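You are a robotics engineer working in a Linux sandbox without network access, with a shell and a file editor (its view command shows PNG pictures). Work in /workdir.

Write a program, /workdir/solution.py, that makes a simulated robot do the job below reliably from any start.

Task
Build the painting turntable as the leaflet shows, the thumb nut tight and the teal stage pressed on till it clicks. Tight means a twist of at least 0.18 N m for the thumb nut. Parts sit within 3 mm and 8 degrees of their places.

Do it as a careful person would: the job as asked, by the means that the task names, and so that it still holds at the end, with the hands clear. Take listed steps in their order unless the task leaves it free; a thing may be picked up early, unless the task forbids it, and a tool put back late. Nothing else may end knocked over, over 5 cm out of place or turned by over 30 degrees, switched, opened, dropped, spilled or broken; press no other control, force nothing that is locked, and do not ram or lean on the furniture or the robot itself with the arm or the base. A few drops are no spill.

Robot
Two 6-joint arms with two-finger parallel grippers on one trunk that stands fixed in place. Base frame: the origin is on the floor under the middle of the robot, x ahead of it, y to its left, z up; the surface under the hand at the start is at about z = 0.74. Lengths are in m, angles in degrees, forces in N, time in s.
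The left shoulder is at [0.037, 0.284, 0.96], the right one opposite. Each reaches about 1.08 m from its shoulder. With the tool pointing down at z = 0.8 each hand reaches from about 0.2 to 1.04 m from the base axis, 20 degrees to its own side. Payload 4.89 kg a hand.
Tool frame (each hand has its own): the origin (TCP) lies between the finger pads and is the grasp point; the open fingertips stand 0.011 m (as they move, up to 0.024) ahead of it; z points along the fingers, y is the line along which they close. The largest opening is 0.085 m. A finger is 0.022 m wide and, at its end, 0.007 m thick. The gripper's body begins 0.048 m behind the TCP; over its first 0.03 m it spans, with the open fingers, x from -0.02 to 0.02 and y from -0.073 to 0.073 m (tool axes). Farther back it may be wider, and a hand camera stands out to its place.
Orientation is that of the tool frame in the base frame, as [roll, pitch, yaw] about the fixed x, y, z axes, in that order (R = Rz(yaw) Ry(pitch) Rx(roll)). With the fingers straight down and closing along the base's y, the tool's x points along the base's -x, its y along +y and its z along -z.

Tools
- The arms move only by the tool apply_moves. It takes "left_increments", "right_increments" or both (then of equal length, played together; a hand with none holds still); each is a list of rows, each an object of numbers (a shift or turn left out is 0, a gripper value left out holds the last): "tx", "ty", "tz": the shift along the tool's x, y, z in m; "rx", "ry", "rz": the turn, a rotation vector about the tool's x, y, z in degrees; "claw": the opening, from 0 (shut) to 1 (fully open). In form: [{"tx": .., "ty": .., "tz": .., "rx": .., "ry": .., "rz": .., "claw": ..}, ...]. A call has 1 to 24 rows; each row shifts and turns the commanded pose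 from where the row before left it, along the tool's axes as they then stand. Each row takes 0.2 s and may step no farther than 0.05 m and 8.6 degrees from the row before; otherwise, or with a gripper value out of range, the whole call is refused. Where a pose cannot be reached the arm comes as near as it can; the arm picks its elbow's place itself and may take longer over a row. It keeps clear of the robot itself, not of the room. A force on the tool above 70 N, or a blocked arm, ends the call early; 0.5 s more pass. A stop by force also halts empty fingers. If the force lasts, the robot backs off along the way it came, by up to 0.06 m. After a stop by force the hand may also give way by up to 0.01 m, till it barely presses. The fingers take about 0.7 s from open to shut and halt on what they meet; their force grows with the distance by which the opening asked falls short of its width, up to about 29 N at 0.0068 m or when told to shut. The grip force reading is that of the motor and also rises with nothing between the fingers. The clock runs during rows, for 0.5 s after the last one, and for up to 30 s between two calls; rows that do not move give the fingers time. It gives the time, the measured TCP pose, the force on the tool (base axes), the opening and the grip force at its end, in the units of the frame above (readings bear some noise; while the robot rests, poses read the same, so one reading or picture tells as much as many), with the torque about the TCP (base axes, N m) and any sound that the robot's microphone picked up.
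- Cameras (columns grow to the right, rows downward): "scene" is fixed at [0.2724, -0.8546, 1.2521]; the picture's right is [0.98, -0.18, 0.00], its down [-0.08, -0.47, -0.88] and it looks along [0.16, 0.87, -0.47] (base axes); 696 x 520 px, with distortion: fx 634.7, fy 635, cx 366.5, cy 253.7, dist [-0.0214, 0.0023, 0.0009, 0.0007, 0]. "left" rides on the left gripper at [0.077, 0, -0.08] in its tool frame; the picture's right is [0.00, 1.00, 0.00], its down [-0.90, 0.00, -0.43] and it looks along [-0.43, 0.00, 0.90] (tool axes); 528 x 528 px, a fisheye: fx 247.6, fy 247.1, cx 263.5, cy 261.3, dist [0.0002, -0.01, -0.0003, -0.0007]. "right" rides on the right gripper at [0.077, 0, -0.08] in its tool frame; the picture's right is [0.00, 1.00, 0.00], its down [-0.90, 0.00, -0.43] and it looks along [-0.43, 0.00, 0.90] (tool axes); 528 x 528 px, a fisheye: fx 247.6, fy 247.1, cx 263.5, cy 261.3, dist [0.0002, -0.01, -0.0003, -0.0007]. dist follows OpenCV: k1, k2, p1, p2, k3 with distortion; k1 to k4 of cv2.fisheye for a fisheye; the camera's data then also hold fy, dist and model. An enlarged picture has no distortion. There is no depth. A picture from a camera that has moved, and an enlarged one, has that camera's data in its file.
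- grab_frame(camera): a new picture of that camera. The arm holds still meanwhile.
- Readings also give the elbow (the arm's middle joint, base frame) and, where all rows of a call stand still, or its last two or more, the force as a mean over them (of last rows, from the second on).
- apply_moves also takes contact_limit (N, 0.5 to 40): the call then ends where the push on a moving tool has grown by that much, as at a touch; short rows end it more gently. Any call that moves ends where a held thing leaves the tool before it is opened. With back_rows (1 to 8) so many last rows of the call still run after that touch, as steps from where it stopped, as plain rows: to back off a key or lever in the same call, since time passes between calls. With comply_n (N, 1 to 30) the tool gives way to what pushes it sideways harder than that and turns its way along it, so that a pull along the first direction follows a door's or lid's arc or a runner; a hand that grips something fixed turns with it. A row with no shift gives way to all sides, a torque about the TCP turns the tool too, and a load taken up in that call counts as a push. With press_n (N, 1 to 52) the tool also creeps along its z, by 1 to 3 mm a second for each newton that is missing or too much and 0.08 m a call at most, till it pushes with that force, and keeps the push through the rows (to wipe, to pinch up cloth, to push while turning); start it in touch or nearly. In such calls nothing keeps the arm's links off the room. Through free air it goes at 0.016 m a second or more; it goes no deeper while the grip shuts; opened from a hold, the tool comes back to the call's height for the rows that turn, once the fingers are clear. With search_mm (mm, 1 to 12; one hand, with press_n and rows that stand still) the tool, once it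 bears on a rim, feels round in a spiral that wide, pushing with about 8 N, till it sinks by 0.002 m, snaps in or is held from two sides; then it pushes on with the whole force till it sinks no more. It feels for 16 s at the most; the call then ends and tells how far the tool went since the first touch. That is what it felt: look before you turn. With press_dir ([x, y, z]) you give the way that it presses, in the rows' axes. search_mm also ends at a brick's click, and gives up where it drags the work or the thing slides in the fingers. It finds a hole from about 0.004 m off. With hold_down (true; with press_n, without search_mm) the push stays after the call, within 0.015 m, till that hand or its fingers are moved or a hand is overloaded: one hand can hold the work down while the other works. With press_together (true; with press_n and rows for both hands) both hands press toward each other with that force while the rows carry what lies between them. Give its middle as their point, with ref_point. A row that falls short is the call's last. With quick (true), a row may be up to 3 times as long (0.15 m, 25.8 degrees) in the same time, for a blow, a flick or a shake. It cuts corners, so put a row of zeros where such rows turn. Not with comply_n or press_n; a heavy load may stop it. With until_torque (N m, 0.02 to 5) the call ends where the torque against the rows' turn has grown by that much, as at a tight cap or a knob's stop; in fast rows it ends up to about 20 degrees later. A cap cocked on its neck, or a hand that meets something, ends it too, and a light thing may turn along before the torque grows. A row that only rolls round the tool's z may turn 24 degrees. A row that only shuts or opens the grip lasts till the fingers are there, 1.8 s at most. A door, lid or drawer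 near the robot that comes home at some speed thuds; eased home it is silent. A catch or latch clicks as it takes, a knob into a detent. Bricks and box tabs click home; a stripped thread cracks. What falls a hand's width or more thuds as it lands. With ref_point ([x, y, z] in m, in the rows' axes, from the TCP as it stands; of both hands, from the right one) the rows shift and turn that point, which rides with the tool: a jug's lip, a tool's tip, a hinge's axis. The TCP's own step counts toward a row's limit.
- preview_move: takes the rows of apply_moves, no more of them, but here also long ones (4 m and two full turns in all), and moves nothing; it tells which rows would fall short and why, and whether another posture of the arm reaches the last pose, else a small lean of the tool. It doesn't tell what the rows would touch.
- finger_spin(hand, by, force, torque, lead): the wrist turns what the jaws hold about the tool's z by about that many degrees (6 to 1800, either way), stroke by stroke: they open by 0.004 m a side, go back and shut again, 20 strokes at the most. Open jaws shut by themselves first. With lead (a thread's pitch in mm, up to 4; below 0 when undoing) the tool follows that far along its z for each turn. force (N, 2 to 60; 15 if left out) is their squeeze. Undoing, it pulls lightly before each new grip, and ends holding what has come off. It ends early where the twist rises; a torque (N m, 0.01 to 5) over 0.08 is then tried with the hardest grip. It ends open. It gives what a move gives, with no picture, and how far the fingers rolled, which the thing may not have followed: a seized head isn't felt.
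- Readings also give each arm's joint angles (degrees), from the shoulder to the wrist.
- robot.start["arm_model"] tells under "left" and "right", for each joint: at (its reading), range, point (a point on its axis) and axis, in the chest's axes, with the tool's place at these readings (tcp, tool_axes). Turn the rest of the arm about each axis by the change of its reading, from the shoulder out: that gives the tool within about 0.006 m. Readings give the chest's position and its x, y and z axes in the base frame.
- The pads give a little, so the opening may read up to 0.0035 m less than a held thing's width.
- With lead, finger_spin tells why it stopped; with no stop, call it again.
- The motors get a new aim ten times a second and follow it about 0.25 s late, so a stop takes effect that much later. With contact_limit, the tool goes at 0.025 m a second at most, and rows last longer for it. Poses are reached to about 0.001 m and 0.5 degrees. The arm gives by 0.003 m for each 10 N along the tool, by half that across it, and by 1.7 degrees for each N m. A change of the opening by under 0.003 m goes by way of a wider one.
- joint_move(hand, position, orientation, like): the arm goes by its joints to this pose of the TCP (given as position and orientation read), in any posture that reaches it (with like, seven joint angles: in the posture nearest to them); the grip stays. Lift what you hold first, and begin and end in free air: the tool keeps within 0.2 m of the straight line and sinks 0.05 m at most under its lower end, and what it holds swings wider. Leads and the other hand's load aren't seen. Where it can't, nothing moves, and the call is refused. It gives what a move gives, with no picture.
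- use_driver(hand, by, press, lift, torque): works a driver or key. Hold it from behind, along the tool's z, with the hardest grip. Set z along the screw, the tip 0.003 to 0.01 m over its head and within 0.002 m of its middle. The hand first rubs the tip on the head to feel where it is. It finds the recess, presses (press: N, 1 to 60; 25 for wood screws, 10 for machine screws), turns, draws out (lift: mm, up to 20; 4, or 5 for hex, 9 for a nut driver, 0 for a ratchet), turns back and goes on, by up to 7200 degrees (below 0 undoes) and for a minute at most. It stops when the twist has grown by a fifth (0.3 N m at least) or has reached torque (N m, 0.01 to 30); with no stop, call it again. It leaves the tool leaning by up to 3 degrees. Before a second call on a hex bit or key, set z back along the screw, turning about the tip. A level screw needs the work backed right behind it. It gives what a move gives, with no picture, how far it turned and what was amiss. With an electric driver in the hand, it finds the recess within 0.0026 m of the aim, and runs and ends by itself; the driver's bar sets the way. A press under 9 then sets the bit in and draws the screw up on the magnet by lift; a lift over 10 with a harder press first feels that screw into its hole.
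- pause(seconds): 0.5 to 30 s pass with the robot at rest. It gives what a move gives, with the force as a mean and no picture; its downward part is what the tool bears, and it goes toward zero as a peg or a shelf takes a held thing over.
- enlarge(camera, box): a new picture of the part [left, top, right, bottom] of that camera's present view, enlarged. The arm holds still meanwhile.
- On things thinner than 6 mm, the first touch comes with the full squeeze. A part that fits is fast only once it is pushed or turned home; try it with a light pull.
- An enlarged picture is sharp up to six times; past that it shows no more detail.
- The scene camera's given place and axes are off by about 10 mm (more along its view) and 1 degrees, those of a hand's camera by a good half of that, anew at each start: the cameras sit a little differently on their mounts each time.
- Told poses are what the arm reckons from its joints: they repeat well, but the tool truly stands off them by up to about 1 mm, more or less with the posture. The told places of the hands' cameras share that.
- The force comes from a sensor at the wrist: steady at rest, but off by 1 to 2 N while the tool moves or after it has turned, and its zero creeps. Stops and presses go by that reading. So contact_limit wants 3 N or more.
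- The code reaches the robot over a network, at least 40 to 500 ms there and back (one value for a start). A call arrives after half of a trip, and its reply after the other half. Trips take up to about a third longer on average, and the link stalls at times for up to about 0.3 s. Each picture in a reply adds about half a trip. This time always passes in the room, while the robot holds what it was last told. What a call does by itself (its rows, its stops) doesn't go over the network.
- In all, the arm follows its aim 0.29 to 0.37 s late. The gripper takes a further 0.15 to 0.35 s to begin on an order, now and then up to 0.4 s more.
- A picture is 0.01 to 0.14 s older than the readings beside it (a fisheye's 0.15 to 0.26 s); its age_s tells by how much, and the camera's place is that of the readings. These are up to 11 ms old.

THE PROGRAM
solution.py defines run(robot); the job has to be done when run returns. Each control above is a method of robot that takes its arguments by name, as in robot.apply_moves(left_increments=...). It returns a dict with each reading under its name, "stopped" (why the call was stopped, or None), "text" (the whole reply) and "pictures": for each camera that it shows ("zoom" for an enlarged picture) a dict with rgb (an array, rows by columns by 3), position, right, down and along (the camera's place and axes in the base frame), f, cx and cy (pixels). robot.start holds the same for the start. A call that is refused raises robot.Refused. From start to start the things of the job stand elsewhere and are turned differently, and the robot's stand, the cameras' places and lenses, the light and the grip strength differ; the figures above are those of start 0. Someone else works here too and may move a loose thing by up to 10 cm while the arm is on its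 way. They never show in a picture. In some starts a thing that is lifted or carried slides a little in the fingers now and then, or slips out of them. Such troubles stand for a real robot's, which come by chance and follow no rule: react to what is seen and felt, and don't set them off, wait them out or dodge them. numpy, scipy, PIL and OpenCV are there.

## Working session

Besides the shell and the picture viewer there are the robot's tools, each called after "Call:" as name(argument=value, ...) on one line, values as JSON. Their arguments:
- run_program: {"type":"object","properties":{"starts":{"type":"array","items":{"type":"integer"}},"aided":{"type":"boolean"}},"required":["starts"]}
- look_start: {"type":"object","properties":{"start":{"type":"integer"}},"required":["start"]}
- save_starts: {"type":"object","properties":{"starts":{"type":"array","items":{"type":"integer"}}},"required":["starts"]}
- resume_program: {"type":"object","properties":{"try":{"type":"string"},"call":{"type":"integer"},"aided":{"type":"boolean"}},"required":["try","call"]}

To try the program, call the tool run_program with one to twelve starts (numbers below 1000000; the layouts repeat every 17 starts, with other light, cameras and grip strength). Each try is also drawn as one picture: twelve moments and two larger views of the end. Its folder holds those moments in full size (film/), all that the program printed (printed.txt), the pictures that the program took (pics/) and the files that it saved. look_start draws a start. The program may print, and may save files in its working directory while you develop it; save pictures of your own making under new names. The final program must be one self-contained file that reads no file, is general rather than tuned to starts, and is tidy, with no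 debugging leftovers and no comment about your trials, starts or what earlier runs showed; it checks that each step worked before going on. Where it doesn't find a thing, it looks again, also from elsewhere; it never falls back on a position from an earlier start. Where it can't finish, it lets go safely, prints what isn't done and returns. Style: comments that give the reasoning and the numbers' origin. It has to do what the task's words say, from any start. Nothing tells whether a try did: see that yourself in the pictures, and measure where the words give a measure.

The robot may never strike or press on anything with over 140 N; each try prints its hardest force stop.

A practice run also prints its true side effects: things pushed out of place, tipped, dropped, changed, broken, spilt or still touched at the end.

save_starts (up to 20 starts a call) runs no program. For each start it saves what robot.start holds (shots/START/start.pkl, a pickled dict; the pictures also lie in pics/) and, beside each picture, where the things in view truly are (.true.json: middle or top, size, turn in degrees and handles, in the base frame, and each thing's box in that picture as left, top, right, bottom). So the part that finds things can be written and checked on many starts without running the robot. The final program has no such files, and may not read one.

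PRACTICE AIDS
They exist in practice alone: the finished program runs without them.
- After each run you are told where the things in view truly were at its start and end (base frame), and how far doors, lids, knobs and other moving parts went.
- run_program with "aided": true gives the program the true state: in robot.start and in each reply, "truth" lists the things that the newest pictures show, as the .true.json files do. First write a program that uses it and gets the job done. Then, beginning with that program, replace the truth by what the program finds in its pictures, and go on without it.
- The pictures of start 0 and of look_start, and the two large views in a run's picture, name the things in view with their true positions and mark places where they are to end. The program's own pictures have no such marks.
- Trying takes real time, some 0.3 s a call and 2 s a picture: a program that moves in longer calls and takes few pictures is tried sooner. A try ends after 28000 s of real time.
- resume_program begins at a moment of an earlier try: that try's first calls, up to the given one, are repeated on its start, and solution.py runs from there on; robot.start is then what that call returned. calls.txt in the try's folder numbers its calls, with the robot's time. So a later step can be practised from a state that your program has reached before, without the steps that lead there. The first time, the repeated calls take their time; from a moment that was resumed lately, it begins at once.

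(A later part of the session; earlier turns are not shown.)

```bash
            clutter *= norm(beside[..., :2], axis=2) > part.radius + 1.5 * MM
        # The hand as spheres (x, y, z, radius): fingers, links, body, wrist and camera.
        spheres = np.array([(0, side * y, z, radius) for side in (-1, 1) for y, z, radius in (
            (opening / 2 + 0.005, 0.014, 0.012), (opening / 2 + 0.018, -0.025, 0.02),
            (0.048, -0.06, 0.025), (0, -0.11, 0.05), (0, -0.2, 0.06))] + [(0.08, 0, -0.09, 0.035)])
        posts = [(self.axis, 0.006, SPINDLE_TIP)] + [
            (stage, STAGE.radius, PAN + STAGE.height)
            for stage in self.guesses[STAGE.name][:1] if part is not STAGE]
        ways = []
        for yaw in range(-90, 91, 10):
            # All but a ball keep their lean till they are set down.
            lean = arm.least_lean((pose, yaw), *[(self.axis, 0)] * (part is not BALL))
            ahead, side = np.moveaxis((plan.points - pose[:3]) @ turn('z', yaw), 2, 0)[:2]
            for offset in np.array([0, 3, -3, 6, -6]) * MM:
                station = self.grip_station(part, pose, yaw, lean, offset)
                under = (np.abs(ahead - offset) < 0.0125) & (np.abs(side) < opening / 2 + 0.014)
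                points = station[:3] + spheres[:, :3] @ hand_axes(yaw, lean).T
                room = np.min([self.leaflet.distance(points)] + [
                    np.hypot(np.maximum(norm(points[:, :2] - at[:2], axis=1) - radius, 0),
                             np.maximum(points[:, 2] - top, 0)) for at, radius, top in posts], axis=0)
                cost = (20 * clutter[under].mean() + abs(yaw) / 300 + abs(lean) / 30
                        + abs(offset + np.clip(lean / 4, -6, 6) * MM) / 0.015
                        + max(0.008 - (room - spheres[:, 3]).min(), 0) / 0.004
                        + norm(arm.overreach(station)) / MM)
                ways.append((cost, yaw, lean, offset))
        return [way[1:] for way in sorted(ways)]

    @staticmethod
    def grip_station(part, pose, yaw, lean, offset):
        """A leaning hand grips higher up, since one corner of each fingertip comes lower."""
        axes = hand_axes(yaw, lean)
        height = part.tips + offset * axes[2, 0] + 0.011 * abs(axes[2, 0])
        return np.r_[pose[:3] + height * UP - axes @ [offset, 0, fingertip(part.width)], yaw, lean]

    def fetch(self, part):
        self.pick_up(part, *self.find(part))

    def pick_up(self, part, pose, view):
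        arm, grips = self.arm, self.grips(part, pose, view)
        self.guesses[part.name].insert(0, pose)
        for _ in range(4):
            station = self.grip_station(part, pose, *grips[0])
            self.travel(raised(station, LOW - station[2]), part.width + PLAY)
            arm.move(raised(station, 0.032), wary=True)
            pose = self.measure_closely(part, pose)
            station = self.grip_station(part, pose, *grips[0])
            arm.align(raised(station, 0.022), 0.6 * MM)
            arm.lower(station[2])
            if arm.position[2] - station[2] < 2.5 * MM:
                break
            grips = [grip for grip in grips if abs(grip[0] - grips[0][0]) > 15]
        else:
            raise Mishap('the fingers find no room beside it')
        arm.fingers(0)
        if not arm.holds(part):
            self.doubts.append(pose)
            raise Mishap('the fingers missed it')
        self.guesses[part.name].pop(0)
        arm.load = Load(part, pose, arm)
        arm.rise()

    def measure_closely(self, part, guess):
        view = self.arm.look_at(part, guess)
        pose, support = fit(view, part, guess, rise=3 * MM)
        if support < 0.62:
            self.doubts.append(guess)
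            raise Mishap('it is no longer where it was seen')
        # The outline's size tells the height only roughly (a ball's reads 1 mm low), but well
        # enough to tell what the part lies on.
        height = pose[2] + MM * (part is BALL)
        floor = min((TABLE, PAN, PAN + 0.005, CAGE.seat, STAGE.seat), key=lambda z: abs(z - height))
        if abs(floor - height) < 3 * MM:
            sight = raised(pose, part.height / 2)[:3] - view.eye
            pose[:3] += sight * (floor - pose[2]) / sight[2]
        return pose

    # ---- the parts that go on the spindle

    def add(self, part):
        for _ in range(TRIES):
            self.attempt(part.name, self.bring, part)
            if self.attempt(part.name, self.on_spindle, part) is not None:
                return
        raise GiveUp(f'the {part.name} would not go on')

    def bring(self, part):
        self.fetch(part)
        arm, yaw = self.arm, 0
        if part is PLATTER:
            if self.free_spot is None:
                self.free_spot = arm.load.origin
            yaw = 90 * arm.sign             # the camera leads the way and sees past the platter
        if part is NUT:
            if abs(arm.load.lean) > 3 or abs(arm.load.middle[0]) > 1.5 * MM:
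                self.regrip()
            yaw = self.wound_back()
        self.lower_on_spindle(yaw)
        if part is NUT:
            # Most of a turn, pressing lightly, and the thread holds the nut.
            arm.load = None
            arm.play(REST + [{'rz': 20.0}] * 15, press_n=3)
        arm.release()
        arm.rise()

    def regrip(self):
        """The nut can be spun only if it is held on the hand's axis, which needs an open spot."""
        arm, part = self.arm, self.arm.load.part
        station = arm.load.station(self.free_spot, self.free_spot[2], 0)
        self.travel(raised(station, LOW - station[2]))
        arm.move(raised(station, 0.02), wary=True)
        arm.lower(station[2] - MM)
        self.guesses[part.name].insert(0, self.free_spot)
        arm.release()
        self.fetch(part)

    def lower_on_spindle(self, yaw):
        arm, load, part = self.arm, self.arm.load, self.arm.load.part
        rest = part.seat + LOOSE.get(part.name, 0)
        aside = [0, 0.12 * arm.sign * (part is PLATTER)]
        for shift in np.array([(0, 0), (0, 0), (1, 0), (-1, 0), (0, 1), (0, -1)]) * MM:
            self.watch_base(lambda: load.station(self.axis + aside, SPINDLE_TIP + 0.035, yaw))
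            self.watch_load()
            arm.move(load.station(self.axis + shift, SPINDLE_TIP + 0.02, yaw))
            for edge in (SPINDLE_TIP, SHOULDER)[:1 + (part in (CAGE, PLATTER))]:
                arm.align(load.station(self.axis + shift, edge + 3 * MM, yaw))
                goal = SHOULDER + 4 * MM if edge > SHOULDER > rest + MM else rest - 2 * MM
                if arm.lower(load.station(self.axis, goal, yaw)[2]):
                    break
            if load.pose(arm)[2] < rest + (1.2 if part is NUT else 3) * MM:
                return
        raise Mishap('it catches on the spindle')

    def on_spindle(self, part):
        """The height of the part's foot if a picture shows it on the spindle, else None."""
        arm, loose = self.arm, LOOSE.get(part.name, 0)
        self.travel(self.over_base(), WIDE)
        guess = np.r_[self.axis, part.seat + loose / 2, 0, 0, 0]
        if part is PLATTER:
            pose, support = fit(arm.look_at(part, guess), part, guess, rise=3 * MM, tilt=1)
            if support > 0.6 and gap(pose, guess) < 6 * MM and abs(pose[2] - part.seat) < 3 * MM:
                self.disc, self.axis = PLATTER, pose[:2]
                return pose[2]
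            return None
        view = self.watch_base(self.over_base)
        if part is CAGE:
            return CAGE.seat if self.watch_cage(view) else None
        guess[:2] = self.axis
        pose, support = fit(arm.look_at(part, guess), part, guess, rise=loose / 2 + 2 * MM)
        if (support > 0.55 and gap(pose, guess) < 2.5 * MM
                and abs(pose[2] - guess[2]) < loose / 2 + 3 * MM):
            return pose[2]
        return None

    # ---- the balls

    def watch_cage(self, view):
        """Measures the cage, which turns freely; tells whether it is on the spindle."""
        for _, guess in candidates([view], CAGE, around(self.axis, 0.09), CAGE.seat, least=0.1)[:1]:
            pose, support = fit(view, CAGE, np.r_[self.axis, guess[2:]], reach=3 * MM, rise=0.3 * MM)
            if support > 0.3 and gap(pose, self.axis) < 3 * MM:
                self.cage = pose
                return True
        return False

    def pockets(self):
        return posed(np.c_[POCKETS, np.zeros(6)], self.cage)

    def empty_pockets(self):
        """A ball shows small sharp glints, the bare race under an empty pocket only smooth ones."""
        view = self.watch_base(self.over_base)
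        if not self.watch_cage(view):
            raise Mishap('the cage is not seen on the base')
        return [pocket - np.r_[self.axis, 0] for pocket in self.pockets()
                if sparkle(view, pocket) < 0.02]

    def fill_cage(self):
        for _ in range(len(POCKETS) + 2 * TRIES):
            empty = self.attempt(BALL.name, self.empty_pockets)
            if empty == []:
                return
            if empty:
                self.attempt(BALL.name, self.bring_ball, empty[0])
        raise GiveUp('the balls would not go in')

    def bring_ball(self, spoke):
        """spoke: from the spindle to the pocket that is to get the ball."""
        self.fetch(BALL)
        arm, load = self.arm, self.arm.load
        # The fingers close along the race, give or take 30 degrees, and so clear the spindle.
        yaw = (np.degrees(np.arctan2(spoke[1], spoke[0])) + 90) % 180 - 90
        yaw -= np.clip(yaw, -30, 30)
        load.lean = arm.least_lean((self.axis + spoke[:2], yaw))
        view = self.watch_base(lambda: load.station(self.axis + spoke[:2], SPINDLE_TIP + 0.03, yaw))
        if not self.watch_cage(view):
            raise Mishap('the cage is not seen on the base')
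        self.watch_load()
        pocket = min(self.pockets(), key=lambda pocket: gap(pocket, self.axis + spoke[:2]))
        station = load.station(pocket, BALL.seat, yaw)
        arm.align(raised(station, 0.014), 0.5 * MM)
        # The fingertips end just above the pocket's ring; the ball drops the last few mm.
        arm.lower(max(station[2], CAGE.seat + 0.0088 + fingertip(BALL.width)
                      + 0.011 * abs(np.sin(np.radians(load.lean)))))
        if load.pose(arm)[2] > BALL.seat + 0.007:
            raise Mishap('it does not go into its pocket')
        arm.release()
        arm.rise()

    # ---- tightening and pressing

    def wound_back(self):
        """The yaw over the spindle from which the wrist has room for a 300 degree stroke."""
        out = self.axis - self.arm.shoulder
        # The forearm's plane passes 0.134 m beside the shoulder's axis.
        plane = np.arctan2(out[1], out[0]) + self.arm.sign * np.arcsin(0.134 / norm(out))
        return np.degrees(plane) + 152

    def tighten_nut(self):
        if not any(self.attempt(NUT.name, self.run_nut_down) for _ in range(TRIES)):
            raise GiveUp('the thumb nut would not tighten')

    def run_nut_down(self):
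        arm = self.arm
        if self.on_spindle(NUT) is None:
            self.add(NUT)
        yaw = self.wound_back()
        pose = np.r_[self.axis, NUT.seat + 0.005, 0, 0, 0]
        self.travel(np.r_[self.axis, LOW, yaw, 0], NUT.width + 0.01)
        arm.align(raised(self.grip_station(NUT, pose, yaw, 0, 0), 0.018))
        for _ in range(10):
            pose, support = fit(arm.look_at(NUT, pose), NUT, pose, reach=3 * MM, rise=3 * MM)
            if support < 0.5 or gap(pose, arm.position) > 4 * MM:
                raise Mishap('it is not under the hand')
            arm.align(self.grip_station(NUT, pose, yaw, 0, 0), 0.5 * MM)
            arm.fingers(NUT.width - 4 * MM)     # half the grip, to slip before anything strips
            seated = arm.play([{'rz': 12.5}] * 24, until_torque=0.12)
            arm.release()
            arm.play([{'rz': float(arm.here[3] - yaw) / 13}] * 13 + REST)
            if seated and self.twist_tight():
                height = self.on_spindle(NUT)
                return height is not None and height < NUT.seat + 2.5 * MM
        return False

    def twist_tight(self):
        """Turns in small steps to 0.3 N m: the 0.18 asked for, and the sensor's error on top."""
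        arm = self.arm
        zero = arm.read('torque')[2]
        arm.fingers(0)
        twists = [0.0]
        while len(twists) < 15 and sum(twists[-2:]) / 2 < 0.28:
            arm.play([{'rz': 2.0}] + REST)
            twists.append(arm.read('torque')[2] - zero)
        arm.release()
        return sum(twists[-2:]) / 2 >= 0.28

    def press_stage(self):
        if not any(self.attempt(STAGE.name, self.push_stage, force) for force in (14, 20, 28, 40)):
            raise GiveUp('the stage would not click on')

    def push_stage(self, force):
        arm = self.arm
        station = arm.over(self.axis, LOW)
        self.travel(station, 0.02)
        top = STAGE.seat + STAGE.height + fingertip(0.02)
        arm.lower(top + LOOSE[STAGE.name])
        arm.play(REST * 5, press_n=force, press_dir=(-UP @ arm.axes).tolist())
        print('heard', self.readings.get('heard'), arm.position[2] - top)
        arm.rise()
        height = self.on_spindle(STAGE)
        if height is None:
            self.add(STAGE)
        return height is not None and height < STAGE.seat + 3 * MM


def sparkle(view, pocket):
    """The fine contrast where the top of a ball in this pocket would be."""
    plan = Plan([view], pocket[2] + 0.012, around(pocket, 0.008), 0.25 * MM)
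    detail = blur(plan.grey, 1) - blur(plan.grey, 4)
    return np.percentile(detail[norm(plan.points[..., :2] - pocket[:2], axis=2) < 0.005], 99)


def run(robot):
    job = Job(robot)
    steps = job.steps()
    try:
        while steps:
            steps[0][1]()
            steps.pop(0)
        print('The turntable is built.')
    except (GiveUp, Mishap, robot.Refused) as reason:
        print(f'Stopped: {reason}. Not done: {"; ".join(name for name, _ in steps)}.')
        job.let_go()
    job.attempt('parking', job.park)
E
cat > src/z_dev.py <<'E'


# ---------------- development logging
import pickle, sys, time, builtins, traceback
np.set_printoptions(precision=1, suppress=True, linewidth=220)
LOG=[];TR=[None];JOB=[None];NC=[0];_f=open('trace.txt','w')
def T(*a):
    builtins.print('[%d %.0f]'%(NC[0],JOB[0].readings['time'] if JOB[0] else 0),*a,file=_f,flush=True)
def print(*a):
    T('!!',*a);builtins.print('[%d]'%NC[0],*[str(x)[:150] for x in a])
class Spy:
    def __init__(s,r): s.r=r;s.start=r.start;s.Refused=r.Refused
    def __getattr__(s,n):
        def f(**k):
            r=getattr(s.r,n)(**k);NC[0]+=1
            if r.get('pictures'): TR[0]=r.get('truth')
            if r.get('stopped') or r.get('heard'): T('  stop',str(r.get('stopped'))[:110],'heard',r.get('heard'))
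            return r
        return f
def _true(part,pose):
    n={'thumb nut':'nut'}.get(part.name,part.name)
    t=[t for t in TR[0] or [] if t['name'].split()[-1]==n and 'centre' in t]
    if not t: return ''
    t=min(t,key=lambda t:gap(t['centre'],pose))
    z=t['centre'][2]-part.height/2 if part is not BASE else .74
    return 'err %s tilt %s'%((pose[:3]-[*t['centre'][:2],z])*1e3,t['tilt'])
def _wrap(name):
    old=getattr(Arm,name)
    def f(self,*a,**k):
        v=old(self,*a,**k);fr=sys._getframe(1)
        if fr.f_code.co_name=='look_at': fr=fr.f_back
        v.n=len(LOG)
        LOG.append(dict(tag=fr.f_code.co_name,call=NC[0],cam=self.side,lens={k:x for k,x in v.lens.items() if k!='rgb'},args=(v.position,v.axes,v.opening,v.mount.copy(),v.cover),truth=TR[0],fits=[],load=self.load.part.name if self.load else None,axis=JOB[0].axis))
        return v
    setattr(Arm,name,f)
_wrap('look');_wrap('glance')
_fit=fit
def fit(view,part,pose,**k):
    p,s=_fit(view,part,pose,**k);fr=sys._getframe(1)
    LOG[view.n]['fits'].append((part.name,np.array(pose),k,p.copy(),s))
    T('  fit',fr.f_code.co_name,part.name,'sc %.2f'%fr.f_locals.get('score',0) if 'score' in fr.f_locals else '','sup %.2f'%s,p[:3]*1e3,p[3:] if k.get('tilt') or part is CAGE else '','d',(p-pose)[:3]*1e3,_true(part,p))
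    return p,s
_sp=sparkle
def sparkle(v,p):
    s=_sp(v,p);LOG[v.n].setdefault('sp',[]).append((p,s))
    if len(LOG[v.n]['sp'])==6: T('  sparkle',[round(float(x[1]),3) for x in LOG[v.n]['sp']])
    return s
def _tr(cls,name,after):
    old=getattr(cls,name)
    def f(self,*a,**k):
        r=old(self,*a,**k);T(name,after(self,r,*a));return r
    setattr(cls,name,f)
_tr(Arm,'align',lambda s,r,st,*a:(s.position-st[:3])*1e3)
_tr(Arm,'lower',lambda s,r,h:'%s short %.1f F %s %s'%(r,(s.position[2]-h)*1e3,s.read('contact_force'),'load-axis %s'%((s.load.pose(s)[:3]-[*JOB[0].axis,s.load.part.seat])*1e3) if s.load else ''))
_tr(Arm,'fingers',lambda s,r,o:'%.1f -> %.1f F %s T %.2f z %.1f'%(o*1e3,s.read('opening')*1e3,s.read('contact_force'),s.read('torque')[2],s.position[2]*1e3))
_tr(Job,'grips',lambda s,r,p,*a:'%s %s %s'%(s.arm.side,p.name,[(a,b,round(c*1e3)) for a,b,c in r[:3]]))
_tr(Job,'calibrate_camera',lambda s,r:np.round(s.arm.mount,2).tolist())
_tr(Job,'read_survey',lambda s,r,*a:'front %.3f %s'%(s.front,{k:[tuple(np.round(g[:2],2).tolist()) for g in v] for k,v in s.guesses.items()}))
_tr(Job,'on_spindle',lambda s,r,p:'%s %s'%(p.name,r))
_tr(Job,'twist_tight',lambda s,r:r)
_play=Arm.play
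def play(self,rows,**k):
    r=_play(self,rows,**k)
    if list(rows[-1])==['rz'] or list(rows[0])==['rz']: T('  roll',len(rows),r,'T',np.round(self.read('torque'),2).tolist(),'F',self.read('contact_force'),'j7',self.read('joint angles')[6],'op',self.read('opening')*1e3)
    return r
Arm.play=play
_init=Job.__init__
def init(s,r): _init(s,r);JOB[0]=s
Job.__init__=init
_run=run
def run(robot):
    t0=time.time()
    try: _run(Spy(robot))
    except Exception: builtins.print(traceback.format_exc()[-900:]);T(traceback.format_exc())
    finally:
        j=JOB[0];pickle.dump(dict(log=LOG,leaf=(j.leaflet.foot,j.leaflet.axes) if j.leaflet else None),open('log.pkl','wb'))
    builtins.print('real %.0f sim %.0f pics %d'%(time.time()-t0,j.readings['time'],len(LOG)))
E
cat > build.sh <<'E'
#!/bin/bash
cd /workdir
if [ "$1" = final ]; then cat src/[a-y]_*.py > solution.py; else cat src/[a-z]_*.py > solution.py; fi
python3 -m py_compile solution.py && wc -l solution.py
E
chmod +x build.sh; ./build.sh; python3 -m pyflakes solution.py 2>&1 | head
```

```text
1257 solution.py
python3.13: No module named pyflakes
```

Call:
run_program(starts=[14,19,28], aided=true)

```text
start 14: the program ran to its end; ended at 485 s after 288 calls; force stops 0; side effects: none; picture: runs/014_start14/film.png
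truly, at the start (base frame, m): turntable base middle [0.571, -0.062, 0.774], turned -4.0 degrees; ball cage middle [0.444, 0.225, 0.752], turned -78.0 degrees; steel ball middle [0.637, 0.05, 0.749], turned -82.0 degrees; steel ball middle [0.661, 0.207, 0.749], turned 16.0 degrees; steel ball middle [0.413, 0.065, 0.749], turned 164.0 degrees; steel ball middle [0.353, 0.005, 0.749], turned -12.0 degrees; steel ball middle [0.484, 0.333, 0.753], turned -147.0 degrees; steel ball middle [0.402, -0.077, 0.749], turned 120.0 degrees; turntable platter middle [0.574, -0.305, 0.752], turned -90.0 degrees; spindle collar middle [0.395, -0.508, 0.744], turned 174.0 degrees; thumb nut middle [0.418, -0.274, 0.75], turned -147.0 degrees; painting stage middle [0.339, -0.366, 0.764], turned 162.0 degrees; bearing pan middle [0.504, 0.235, 0.745], turned -90.0 degrees; platter pan middle [0.519, -0.315, 0.745], turned -90.0 degrees; red hose plug middle [0.771, 0.41, 0.785], turned -90.0 degrees; turntable leaflet middle [0.825, -0.019, 0.873], turned -86.0 degrees
truly, at the end (base frame, m): turntable base middle [0.567, -0.065, 0.774], turned -20.0 degrees; ball cage middle [0.568, -0.065, 0.762], turned -94.0 degrees; steel ball middle [0.637, 0.05, 0.749], turned -82.0 degrees; steel ball middle [0.661, 0.207, 0.749], turned 16.0 degrees; steel ball middle [0.413, 0.065, 0.749], turned 164.0 degrees; steel ball middle [0.353, 0.005, 0.749], turned -12.0 degrees; steel ball middle [0.484, 0.333, 0.753], turned -147.0 degrees; steel ball middle [0.402, -0.077, 0.749], turned 120.0 degrees; turntable platter middle [0.567, -0.064, 0.779], turned 164.0 degrees; spindle collar middle [0.567, -0.065, 0.795], turned 87.0 degrees; thumb nut middle [0.567, -0.065, 0.806],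 turned 15.0 degrees; painting stage middle [0.567, -0.064, 0.8], turned 162.0 degrees; red air hose middle [0.641, 0.5, 0.751]; blue air hose middle [0.675, 0.505, 0.755]; platter pan middle [0.519, -0.315, 0.745], turned -90.0 degrees; yellow air hose middle [0.663, 0.675, 0.754]
[282] heard snap -0.002280857186590879
[287] The turntable is built.
real 784 sim 484 pics 66

start 19: the program ran to its end; ended at 753 s after 428 calls; force stops 0; side effects: none; picture: runs/014_start19/film.png
truly, at the start (base frame, m): turntable base middle [0.463, -0.07, 0.774], turned -90.0 degrees; ball cage middle [0.355, 0.268, 0.752], turned 72.0 degrees; steel ball middle [0.631, 0.326, 0.749], turned -47.0 degrees; steel ball middle [0.244, 0.04, 0.749], turned 106.0 degrees; steel ball middle [0.456, 0.373, 0.749], turned -110.0 degrees; steel ball middle [0.284, 0.028, 0.749], turned -156.0 degrees; steel ball middle [0.536, 0.077, 0.749], turned -110.0 degrees; steel ball middle [0.41, 0.079, 0.749], turned -77.0 degrees; turntable platter middle [0.474, -0.305, 0.752], turned -90.0 degrees; spindle collar middle [0.332, -0.155, 0.744], turned 160.0 degrees; thumb nut middle [0.27, -0.043, 0.746], turned -38.0 degrees; painting stage middle [0.303, -0.49, 0.764], turned 37.0 degrees; turntable leaflet middle [0.701, -0.111, 0.873], turned -88.0 degrees; red hose plug middle [0.672, 0.41, 0.785], turned -90.0 degrees; platter pan middle [0.419, -0.315, 0.745], turned -90.0 degrees; bearing pan middle [0.404, 0.235, 0.745], turned -90.0 degrees
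truly, at the end (base frame, m): turntable base middle [0.462, -0.071, 0.774], turned -92.0 degrees; ball cage middle [0.461, -0.072, 0.762], turned 121.0 degrees; steel ball middle [0.631, 0.326, 0.749], turned -47.0 degrees; steel ball middle [0.244, 0.04, 0.749], turned 106.0 degrees; steel ball middle [0.456, 0.373, 0.749], turned -110.0 degrees; steel ball middle [0.284, 0.028, 0.749], turned -156.0 degrees; steel ball middle [0.536, 0.077, 0.749], turned -110.0 degrees; steel ball middle [0.411, -0.072, 0.763], turned -149.0 degrees; turntable platter middle [0.462, -0.072, 0.78], turned 178.0 degrees; spindle collar middle [0.462, -0.071, 0.795], turned -130.0 degrees; thumb nut middle [0.462, -0.071, 0.806], turned -145.0 degrees; painting stage middle [0.463, -0.072, 0.8], turned 37.0 degrees; red air hose middle [0.541, 0.5, 0.751]; blue air hose middle [0.576, 0.505, 0.755]; yellow air hose middle [0.564, 0.675, 0.754]; blue hose plug middle [0.672, 0.545, 0.785], turned -90.0 degrees
[50] cage: stopped in row 20 (left hand): the held thing left the tool; the commanded pose is now the measured one
[422] heard snap -0.001580857186590845
[427] The turntable is built.
real 1427 sim 753 pics 77

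start 28: the program ran to its end; ended at 1097 s after 610 calls; force stops 0; side effects: none; picture: runs/014_start28/film.png
truly, at the start (base frame, m): turntable base middle [0.737, -0.114, 0.774], turned 169.0 degrees; ball cage middle [0.626, 0.228, 0.752], turned -131.0 degrees; steel ball middle [0.665, 0.116, 0.753], turned -15.0 degrees; steel ball middle [0.764, 0.089, 0.753], turned 32.0 degrees; steel ball middle [0.756, 0.276, 0.753], turned 47.0 degrees; steel ball middle [0.932, 0.242, 0.749], turned 8.0 degrees; steel ball middle [0.735, 0.206, 0.753], turned -5.0 degrees; steel ball middle [0.648, 0.047, 0.749], turned 158.0 degrees; turntable platter middle [0.755, -0.322, 0.752], turned -167.0 degrees; spindle collar middle [0.536, -0.24, 0.744], turned 173.0 degrees; thumb nut middle [0.585, -0.072, 0.746], turned -83.0 degrees; painting stage middle [0.57, -0.169, 0.764], turned 76.0 degrees; bearing pan middle [0.704, 0.185, 0.745], turned -90.0 degrees; platter pan middle [0.719, -0.365, 0.745], turned -90.0 degrees; red air hose middle [0.841, 0.45, 0.751]
truly, at the end (base frame, m): turntable base middle [0.736, -0.115, 0.774], turned 168.0 degrees; ball cage middle [0.736, -0.115, 0.762], turned -132.0 degrees; steel ball middle [0.665, 0.116, 0.753], turned -15.0 degrees; steel ball middle [0.764, 0.089, 0.753], turned 32.0 degrees; steel ball middle [0.756, 0.276, 0.753], turned 47.0 degrees; steel ball middle [0.932, 0.242, 0.749], turned 8.0 degrees; steel ball middle [0.735, 0.206, 0.753], turned -5.0 degrees; steel ball middle [0.687, -0.105, 0.763], turned 68.0 degrees; turntable platter middle [0.737, -0.115, 0.78], turned 103.0 degrees; spindle collar middle [0.736, -0.115, 0.795], turned 129.0 degrees; thumb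 nut middle [0.736, -0.115, 0.806], turned 139.0 degrees; painting stage middle [0.738, -0.115, 0.801], turned 78.0 degrees
[80] ball: the arm fell short
[91] ball: the arm fell short
[100] ball: the arm fell short
[109] ball: the arm fell short
[120] ball: it is no longer where it was seen
[604] heard snap -0.001380857186590867
[609] The turntable is built.
real 2026 sim 1097 pics 96
```

```bash
cd /workdir; cut -c1-190 runs/014_start14/trace.txt
```

```text
[12 15] read_survey front 0.685 {'base': [(0.57, -0.06)]}
[15 24]   fit pick_out base sc 0.85 sup 1.00 [563.5 -64.6 748.6]  d [-0.8  1.1  8.6] err [-7.5 -2.6  8.6] tilt 0
[25 41] calibrate_camera [-8.17, 1.24, 7.65, -0.04, 0.31, -0.93]
[28 50]   fit pick_out base sc 0.89 sup 1.00 [569.7 -59.9 739.7]  d [ 2.  -0.7 -0.3] err [-1.3  2.1 -0.3] tilt 0
[38 67] calibrate_camera [-2.23, -2.04, -1.29, 0.02, 0.31, -0.44]
[38 67] read_survey front 0.685 {'base': [(0.57, -0.06)], 'cage': [(0.44, 0.22)], 'ball': [(0.41, 0.06), (0.66, 0.21), (0.28, -0.34), (0.35, 0.0), (0.4, -0.08), (0.56, -0.04), (0.23, 0.59), 
[40 77]   fit pick_out cage sc 0.64 sup 0.81 [443.7 225.4 745.2] [  0.    0.  -18.1] d [-1.1 -0.1  3.2] err [-0.3  0.4  1.7] tilt 0
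[42 79]   fit pick_out cage sc 0.70 sup 0.80 [444.1 225.3 743.9] [  0.    0.  -18.1] d [-0.4  0.4  1.9] err [0.1 0.3 0.4] tilt 0
[42 79] grips left cage [(0, 0, 0), (-10, 0, 0), (10, 0, 0)]
[45 85]   fit measure_closely cage  sup 0.78 [443.8 225.2 743.9] [  0.    0.  -18.1] d [-0.3 -0.1  1.9] err [-0.2  0.2  0.4] tilt 0
[46 86] align [ 0.1 -0.1 -0.3]
[47 89] lower False short -0.4 F [ 0.4 -0.7 -0.2] 
[48 90] fingers 0.0 -> 29.1 F [0.  0.2 0.3] T 0.00 z 775.7
[51 97]   fit watch_base base  sup 0.67 [570.8 -62.  740. ]  d [ 0.   0.1 -0. ] err [-0.2 -0.  -0. ] tilt 0
[52 97]   fit watch_load cage  sup 0.95 [572.1 -62.5 843.4] [  0.    0.  -17.6] d [ 0.2 -0.   0.9] err [ 0.1 -0.5 -0.1] tilt 0
[57 103] align [0.2 0.1 0.7]
[58 106] lower False short 0.1 F [-0.7  1.3 -0.1] load-axis [ 0.3  0.4 40.6]
[60 108] align [ 0.2  0.2 -0.3]
[61 108]   stop stopped in row 21 (left hand): the force on the tool changed by as much as was asked; the commanded pose now l heard None
[61 113] lower True short 1.6 F [0.4 0.1 0.1] load-axis [ 0.3  0.2 -0.4]
[62 114] fingers 39.1 -> 39.3 F [0.3 0.3 0. ] T 0.01 z 785.3
[66 119]   fit watch_base base  sup 0.83 [570.7 -61.9 740.1]  d [-0.1  0.2  0.1] err [-0.3  0.1  0.1] tilt 0
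[66 119]   fit watch_cage cage  sup 0.79 [571.3 -61.7 754.4] [  0.    0.  -17.9] d [0.6 0.2 0.4] err [0.3 0.3 0.9] tilt 0
[66 119] on_spindle cage 0.754
[68 120]   fit watch_base base  sup 0.84 [570.9 -62.  740.2]  d [ 0.3 -0.1  0.2] err [-0.1  0.   0.2] tilt 0
[68 120]   fit watch_cage cage  sup 0.78 [571.6 -61.8 754.5] [  0.    0.  -17.9] d [0.7 0.2 0.5] err [0.6 0.2 1. ] tilt 0
[68 120]   sparkle [0.09, 0.126, 0.046, 0.03, 0.06, 0.095]
[71 128]   fit pick_out platter sc 1.00 sup 1.00 [ 573.8 -305.2  743.9]  d [ 0.6 -0.4  1.9] err [-0.2 -0.2  0.4] tilt 0
[71 128]   fit pick_out platter sc 0.40 sup 0.13 [ 457.4 -356.5  763.5]  d [ 0.2  4.5 21.5] err [-116.6  -51.5   20. ] tilt 0
[71 128]   fit pick_out platter sc 0.39 sup 0.15 [ 727.4 -316.1  759.3]  d [-12.2   0.   17.3] err [153.4 -11.1  15.8] tilt 0
[71 128]   fit pick_out platter sc 0.39 sup 0.14 [ 430.8 -121.8  749. ]  d [ 1.6 -5.8  7. ] err [-143.2  183.2    5.5] tilt 0
[71 128]   fit pick_out platter sc 0.36 sup 0.09 [ 700.8 -136.3  739.5]  d [ 2.3 -3.4 -2.5] err [126.8 168.7  -4. ] tilt 0
[71 128]   fit pick_out platter sc 0.33 sup 0.19 [ 480.7 -514.9  731.9]  d [  1.    5.  -10.1] err [ -93.3 -209.9  -11.6] tilt 0
[73 130]   fit pick_out platter sc 0.95 sup 1.00 [ 574.  -305.   743.8]  d [ 1.  -1.3  1.8] err [-0.   0.   0.3] tilt 0
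[73 130] grips right platter [(0, 0, 0), (-10, 0, 0), (10, 0, 0)]
[76 136]   fit measure_closely platter  sup 1.00 [ 574.1 -304.8  744.1]  d [0.1 0.2 2.1] err [0.1 0.2 0.6] tilt 0
[78 138] align [ 0.1 -0.3 -0.4]
[79 141] lower False short -0.7 F [ 0.1  0.  -0.1] 
[80 143] fingers 0.0 -> 32.0 F [-0.3  0.4  1.2] T 0.01 z 773.3
[83 149]   fit watch_base base  sup 0.72 [570.3 -61.8 740.1]  d [-0.6  0.2  0.1] err [-0.7  0.2  0.1] tilt 0
[84 149]   fit watch_load platter  sup 0.96 [ 571.2 -182.   843.5]  d [ 0.4  0.  -0.1] err [ 0.2 -0.  -0. ] tilt 1
[86 154] align [ 0.1 -0.2 -0.3]
[87 156] lower False short 0.2 F [-0.2  0.1 -0.5] load-axis [ 0.2  0.4 21.7]
[92 160] align [-0.2 -0.7  0.2]
[93 160]   stop stopped in row 12 (right hand): the force on the tool changed by as much as was asked; the commanded pose now  heard None
[93 164] lower True short 0.2 F [-0.5 -0.1  0.1] load-axis [ 0.2 -0.8 -1.8]
[94 165] fingers 42.0 -> 42.4 F [ 0.1 -0.3  0. ] T 0.02 z 800.5
[97 170]   fit on_spindle platter  sup 1.00 [570.4 -62.6 771.1] [-0.1  0.1  0. ] d [ 0.1 -0.8 -1.9] err [-0.6  0.4  0.6] tilt 0
[97 170] on_spindle platter 0.7711476118789494
[99 174]   fit pick_out collar sc 0.96 sup 0.86 [ 395.  -508.2  738.6]  d [ 1.8  0.4 -3.4] err [ 0.  -0.2 -0.9] tilt 0
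[99 174]   fit pick_out collar sc 0.41 sup 0.11 [ 511.8 -559.8  746.3]  d [-4.6 -0.2  4.3] err [116.8 -51.8   6.8] tilt 0
[99 174]   fit pick_out collar sc 0.35 sup 0.09 [ 292.3 -393.4  740.8]  d [ 3.5 -4.1 -1.2] err [-102.7  114.6    1.3] tilt 0
[99 174]   fit pick_out collar sc 0.35 sup 0.11 [ 256.3 -392.5  746.3]  d [-4.3  3.   4.3] err [-138.7  115.5    6.8] tilt 0
[101 177]   fit pick_out collar sc 1.00 sup 0.97 [ 395.5 -508.   739.7]  d [ 2.   0.3 -2.3] err [ 0.5 -0.   0.2] tilt 0
[101 177]   fit pick_out collar sc 0.39 sup 0.15 [ 429.8 -561.3  740.6]  d [ 4.1 -2.5 -1.4] err [ 34.8 -53.3   1.1] tilt 0
[101 177] grips right collar [(70, 0, 0), (80, 0, 0), (60, 0, 0)]
[104 184]   fit measure_closely collar  sup 0.97 [ 395.2 -507.9  740. ]  d [-0.2  0.1 -2. ] err [0.2 0.1 0.5] tilt 0
[105 186] align [-0.   0.4  0.2]
[106 189] lower False short -1.2 F [-0.3  0.  -0.2] 
[107 191] fingers 0.0 -> 23.1 F [ 0.   0.  -0.3] T -0.03 z 764.8
[111 200]   fit watch_base platter  sup 1.00 [570.5 -62.4 771. ]  d [ 0.1  0.2 -2. ] err [-0.5  0.6  0.5] tilt 0
[112 200]   fit watch_load collar  sup 0.90 [571.  -62.7 842.5]  d [0.1 0.3 0. ] err [-0.   0.3  0. ] tilt 0
[118 207] align [ 0.3 -0.3  0.2]
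[119 207]   stop stopped in row 12 (right hand): the force on the tool changed by as much as was asked; the commanded pose now  heard None
[119 210] lower True short 2.3 F [0.1 0.2 0.4] load-axis [0.7 0.1 0.3]
[120 212] fingers 33.1 -> 33.3 F [ 0.3 -0.1 -0.3] T 0.01 z 815.6
[124 216]   fit watch_base platter  sup 1.00 [570.4 -62.7 771. ]  d [-0.1 -0.3 -2. ] err [-0.6  0.3  0.5] tilt 0
[125 216]   fit on_spindle collar  sup 0.98 [571.3 -62.4 790.4]  d [ 0.9  0.3 -0.1] err [ 0.3 -0.4 -0.1] tilt 1
[125 216] on_spindle collar 0.7904218322220357
[127 219]   fit pick_out thumb nut sc 1.00 sup 0.68 [ 417.6 -274.2  742.9]  d [0.4 0.3 0.9] err [-0.4 -0.2 -1.1] tilt 0
[129 222]   fit pick_out thumb nut sc 1.00 sup 0.94 [ 418.4 -273.7  743.2]  d [ 0.1 -0.1  1.2] err [ 0.4  0.3 -0.8] tilt 0
[129 222] grips right thumb nut [(50, 0, 0), (60, 0, 0), (40, 0, 0)]
[132 229]   fit measure_closely thumb nut  sup 0.98 [ 418.1 -273.2  743.6]  d [-0.3  0.4  1.6] err [ 0.1  0.8 -0.4] tilt 0
[137 234] align [ 0.6  0.1 -0.9]
[138 237] lower False short 0.4 F [-0.2  0.1  0.8] 
[139 238] fingers 0.0 -> 27.3 F [ 0.2 -0.1  0.6] T -0.01 z 771.3
[142 245]   fit watch_base platter  sup 1.00 [570.4 -62.7 771.1]  d [-0.  -0.  -1.9] err [-0.6  0.3  0.6] tilt 0
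[143 245]   fit watch_load thumb nut  sup 0.99 [569.2 -62.8 844.7]  d [-0.4 -0.3 -0.3] err [-0.8  0.2 -0.3] tilt 1
[149 252] align [-0.5 -0.  -0. ]
[150 252]   stop stopped in row 4 (right hand): the force on the tool changed by as much as was asked; the commanded pose now l heard None
[150 254] lower True short 2.0 F [0.1 0.2 0. ] load-axis [-0.7 -0.2  7. ]
[151 258]   roll 17 False T [-0.11, 0.05, -0.22] F [-4.2 -3.4  1. ] j7 148.3 op 27.3
[152 259] fingers 37.3 -> 37.2 F [-0.6 -0.5 -4.4] T -0.24 z 833.2
[156 267]   fit watch_base platter  sup 1.00 [569.4 -62.3 771.1]  d [-1.   0.4 -1.9] err [-0.6 -0.3  0.6] tilt 0
[157 267]   fit on_spindle thumb nut  sup 1.00 [570.1 -62.6 805.4]  d [ 0.6 -0.3  1.9] err [ 0.1  0.4 -0.6] tilt 0
[157 267] on_spindle thumb nut 0.8054213371849531
[160 270]   fit watch_base platter  sup 1.00 [569.7 -62.3 770.9]  d [ 0.3  0.  -2.1] err [-0.3 -0.3  0.4] tilt 0
[161 270]   fit on_spindle thumb nut  sup 1.00 [570.4 -62.6 805.2]  d [ 0.7 -0.3  1.7] err [ 0.4  0.4 -0.8] tilt 0
[161 270] on_spindle thumb nut 0.80522913448029
[168 282] align [ 1.  -0.   0.5]
[169 282]   fit run_nut_down thumb nut  sup 0.98 [569.5 -62.9 805.5]  d [-0.2 -0.6  0.5] err [-0.5  0.1 -0.5] tilt 0
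[170 284] align [ 0.2 -0.4  0.6]
[171 286] fingers 24.0 -> 27.3 F [-0.3  0.  -0.2] T -0.03 z 833.1
[172 292]   roll 24 False T [-0.2, 0.01, -0.22] F [ 2.4 -1.1 -4.5] j7 148.2 op 27.3
[173 293] fingers 37.3 -> 37.7 F [-0.9 -0.1 -4.3] T -0.26 z 833.1
[174 297]   roll 15 False T [-0.05, -0.02, -0.02] F [-0.2  0.3 -0.3] j7 -151.9 op 37.699999999999996
[175 297]   fit run_nut_down thumb nut  sup 0.97 [569.3 -63.5 804.8]  d [-0.2 -0.6 -0.7] err [-0.7 -0.5 -0.2] tilt 0
[180 302] align [ 0.8 -0.1 -0.7]
[181 303] fingers 24.0 -> 27.3 F [-0.3  0.2  0.3] T -0.02 z 831.2
[182 309]   roll 24 False T [-0.1, 0.02, -0.22] F [ 0.8  1.3 -4.5] j7 148.0 op 27.3
[183 310] fingers 37.3 -> 37.7 F [-0.5 -0.6 -4.6] T -0.25 z 831.2
[184 314]   roll 15 False T [0.0, 0.01, 0.0] F [ 0.2 -0.1  0. ] j7 -152.1 op 37.699999999999996
[185 314]   fit run_nut_down thumb nut  sup 0.97 [569.5 -64.2 803.4]  d [ 0.1 -0.7 -1.4] err [-0.5 -0.2 -0.6] tilt 0
[187 316] align [ 0.  -0.2  0.1]
[188 317] fingers 24.0 -> 27.3 F [-0.1 -0.6 -0.3] T -0.01 z 830.4
[189 323]   roll 24 False T [-0.13, 0.03, -0.19] F [-2.6  2.1 -4.7] j7 147.9 op 26.8
[190 324] fingers 36.8 -> 36.9 F [-0.5  0.  -4.5] T -0.22 z 830.4
[191 328]   roll 15 False T [-0.05, 0.01, 0.04] F [-0.1  0.6  0.4] j7 -152.0 op 36.900000000000006
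[192 328]   fit run_nut_down thumb nut  sup 0.97 [569.1 -63.9 802.5]  d [-0.3  0.3 -0.9] err [-0.9  0.1 -0.5] tilt 0
[197 333] align [-0.6 -0.4 -0. ]
[198 334] fingers 24.0 -> 27.3 F [-0.1  0.7  0.2] T -0.02 z 829.4
[199 340]   roll 24 False T [-0.16, 0.0, -0.18] F [-2.7 -2.5 -4.3] j7 148.1 op 26.8
[200 341] fingers 36.8 -> 36.9 F [-1.  -0.6 -4.7] T -0.22 z 829.5
[201 345]   roll 15 False T [-0.04, -0.04, 0.04] F [-0.1  0.1  0. ] j7 -152.2 op 36.900000000000006
[202 345]   fit run_nut_down thumb nut  sup 0.97 [567.9 -64.5 801.6]  d [-1.2 -0.6 -0.9] err [-0.1 -0.5 -0.4] tilt 0
[203 346] align [ 0.4  0.2 -0.2]
[204 347] fingers 24.0 -> 27.3 F [ 0.  -0.1  0.2] T -0.04 z 828.3
[205 354]   roll 24 False T [-0.13, -0.04, -0.23] F [-0.4  0.  -4.9] j7 148.0 op 27.3
[206 357] fingers 37.3 -> 37.7 F [-0.4 -0.4 -4. ] T -0.21 z 828.4
[207 360]   roll 15 False T [-0.01, 0.04, 0.0] F [0.2 0.  0. ] j7 -152.3 op 37.699999999999996
[208 360]   fit run_nut_down thumb nut  sup 0.97 [568.1 -64.6 800.6]  d [ 0.1 -0.1 -1. ] err [ 0.1 -0.6 -0.4] tilt 0
[209 361] align [ 0.3  0.3 -1. ]
[210 363] fingers 24.0 -> 27.3 F [ 0.  -0.1  0.8] T 0.01 z 826.6
[211 369]   roll 24 False T [-0.17, 0.03, -0.21] F [ 0.3  0.  -5.5] j7 147.7 op 26.8
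[212 371] fingers 36.8 -> 36.9 F [ 0.1  0.  -4.6] T -0.25 z 826.3
[213 375]   roll 15 False T [-0.05, 0.0, 0.01] F [ 0.   0.2 -0.1] j7 -152.4 op 36.900000000000006
[214 375]   fit run_nut_down thumb nut  sup 0.97 [567.8 -64.8 799.2]  d [-0.3 -0.2 -1.4] err [-0.2  0.2 -0.8] tilt 0
[215 376] align [-0.1 -0.4  0.6]
[216 378] fingers 24.0 -> 26.8 F [ 0.   0.4 -0.2] T 0.00 z 826.7
[217 378]   stop stopped in row 2 (right hand): the torque grew by the amount asked; the commanded pose is now the measured one heard None
[217 378]   roll 24 True T [0.0, 0.02, -0.18] F [ 0.9  0.2 -0.2] j7 -150.9 op 27.3
[218 380] fingers 37.3 -> 37.7 F [ 0.1 -0.1 -0.1] T 0.01 z 826.8
[219 383]   roll 15 False T [0.02, 0.01, 0.02] F [ 0.1 -0.1  0.7] j7 -152.0 op 37.699999999999996
[220 385] fingers 0.0 -> 27.3 F [ 0.1 -0.2  0.9] T -0.03 z 826.9
[221 386]   roll 3 False T [0.04, 0.02, 0.1] F [-0.1  0.3  0.3] j7 -150.7 op 27.3
[222 387]   roll 3 False T [0.04, -0.02, 0.25] F [-0.2  0.2 -0.2] j7 -148.9 op 27.3
[223 389]   roll 3 False T [-0.03, -0.03, 0.24] F [-0.3 -1.1  0.9] j7 -146.6 op 26.8
[224 390]   roll 3 False T [0.08, 0.0, 0.21] F [-0.4 -0.3  0.3] j7 -144.7 op 27.3
[225 391]   roll 3 False T [0.0, 0.0, 0.25] F [1.1 0.3 0.5] j7 -142.7 op 27.3
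[226 393]   roll 3 False T [0.0, -0.08, 0.28] F [ 0.4  0.4 -0.1] j7 -140.8 op 27.3
[227 394]   roll 3 False T [-0.02, -0.05, 0.22] F [0.4 0.3 0.4] j7 -138.6 op 27.3
[228 395]   roll 3 False T [0.08, -0.01, 0.22] F [-1.1 -0.7  1.3] j7 -136.9 op 27.3
[229 396]   roll 3 False T [0.04, -0.01, 0.22] F [ 0.6 -0.4 -0.1] j7 -134.6 op 27.3
[230 398]   roll 3 False T [0.01, -0.04, 0.21] F [0.5 0.4 0.4] j7 -132.9 op 27.3
[231 399]   roll 3 False T [-0.03, -0.12, 0.16] F [-0.6  0.3  0.4] j7 -130.6 op 27.3
[232 400]   roll 3 False T [0.05, -0.03, 0.19] F [-0.1  0.1  0.5] j7 -128.9 op 27.3
[233 402]   roll 3 False T [-0.02, 0.07, 0.34] F [-1.5 -1.2  2.6] j7 -126.7 op 27.599999999999998
[234 403]   roll 3 False T [-0.22, 0.13, 0.22] F [1.2 0.2 0.1] j7 -124.7 op 27.599999999999998
[235 404] fingers 37.6 -> 37.7 F [0.  0.1 0. ] T -0.03 z 826.8
[235 404] twist_tight False
[236 404]   fit run_nut_down thumb nut  sup 0.98 [567.  -65.  799.6]  d [-0.7 -0.1  0.4] err [ 0.   0.  -0.4] tilt 0
[241 410] align [ 0.3  0.3 -0.6]
[242 411] fingers 24.0 -> 27.6 F [-0.2 -0.5  0.6] T 0.04 z 825.9
[243 411]   stop stopped in row 2 (right hand): the torque grew by the amount asked; the commanded pose is now the measured one heard None
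[243 412]   roll 24 True T [-0.02, 0.05, -0.09] F [0.4 0.4 0.2] j7 -151.3 op 27.599999999999998
[244 414] fingers 37.6 -> 38.0 F [ 0.1 -0.1 -0.1] T -0.03 z 826.0
[245 417]   roll 15 False T [0.04, 0.03, -0.02] F [ 0.2 -0.1 -0.3] j7 -151.9 op 38.0
[246 419] fingers 0.0 -> 27.6 F [-0.1  0.1  0.1] T -0.02 z 826.0
[247 420]   roll 3 False T [-0.07, -0.01, 0.27] F [ 0.1  0.7 -0.4] j7 -150.5 op 27.599999999999998
[248 421]   roll 3 False T [0.11, 0.0, 0.27] F [ 0.2  0.  -0.5] j7 -148.7 op 27.599999999999998
[249 423] fingers 37.6 -> 37.7 F [-0.1 -0.1 -0.1] T 0.00 z 826.0
[249 423] twist_tight True
[254 432]   fit watch_base platter  sup 1.00 [566.7 -64.4 771.1]  d [-3.  -2.1 -1.9] err [-0.3 -0.4  0.6] tilt 0
[255 432]   fit on_spindle thumb nut  sup 0.99 [567.2 -64.8 799. ]  d [ 0.4 -0.4 -4.5] err [ 0.2  0.2 -1. ] tilt 0
[255 432] on_spindle thumb nut 0.7990221318289379
[257 436]   fit pick_out stage sc 0.99 sup 0.99 [ 338.6 -366.2  739.7]  d [ 0.1  0.5 -2.3] err [-0.4 -0.2 -0.3] tilt 0
[259 438]   fit pick_out stage sc 1.00 sup 0.91 [ 339.2 -365.8  739.5]  d [ 1.4 -0.2 -2.5] err [ 0.2  0.2 -0.5] tilt 0
[259 438] grips right stage [(0, 4, 0), (-10, 4, 0), (10, 4, 0)]
[262 443]   fit measure_closely stage  sup 0.89 [ 339.1 -365.5  739.7]  d [-0.1  0.3 -2.3] err [ 0.1  0.5 -0.3] tilt 0
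[263 444] align [ 0.3 -0.1 -0.7]
[264 447] lower False short 0.8 F [-0.1  0.2  0.3] 
[265 449] fingers 0.0 -> 55.9 F [ 0.   0.1 -0.2] T 0.00 z 793.6
[268 456]   fit watch_base platter  sup 0.99 [566.9 -64.2 771.1]  d [ 0.2  0.2 -1.9] err [-0.1 -0.2  0.6] tilt 0
[269 456]   fit watch_load stage  sup 0.79 [567.1 -64.9 842.1]  d [ 0.1  0.2 -0.6] err [ 0.1  0.1 -0.9] tilt 0
[272 461] align [-0.1 -0.  -0.2]
[273 464] lower False short -0.5 F [ 0.   0.1 -0.6] load-axis [-1.1 -0.3  9.5]
[274 465] fingers 65.9 -> 65.5 F [ 0.  -0.4  0. ] T -0.01 z 841.1
[278 469]   fit watch_base platter  sup 1.00 [566.9 -64.3 771. ]  d [ 0.  -0.1 -2. ] err [-0.1 -0.3  0.5] tilt 0
[279 469]   fit on_spindle stage  sup 0.92 [567.4 -64.2 776.5]  d [ 0.5  0.1 -7.5] err [ 0.4 -0.2 -0.5] tilt 0
[279 469] on_spindle stage 0.77651945245111
[281 473] lower False short -0.5 F [-0.3 -0.2  0.5] 
[282 473]   stop None heard snap
[282 476] !! heard snap -0.002280857186590879
[286 480]   fit watch_base platter  sup 1.00 [566.7 -64.6 770.8]  d [-0.2 -0.3 -2.2] err [-0.3 -0.6  0.3] tilt 0
[287 480]   fit on_spindle stage  sup 0.92 [567.  -64.4 775.3]  d [ 0.3  0.2 -8.7] err [-0.  -0.4 -0.7] tilt 0
[287 480] on_spindle stage 0.7753063086682841
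[287 480] !! The turntable is built.
```

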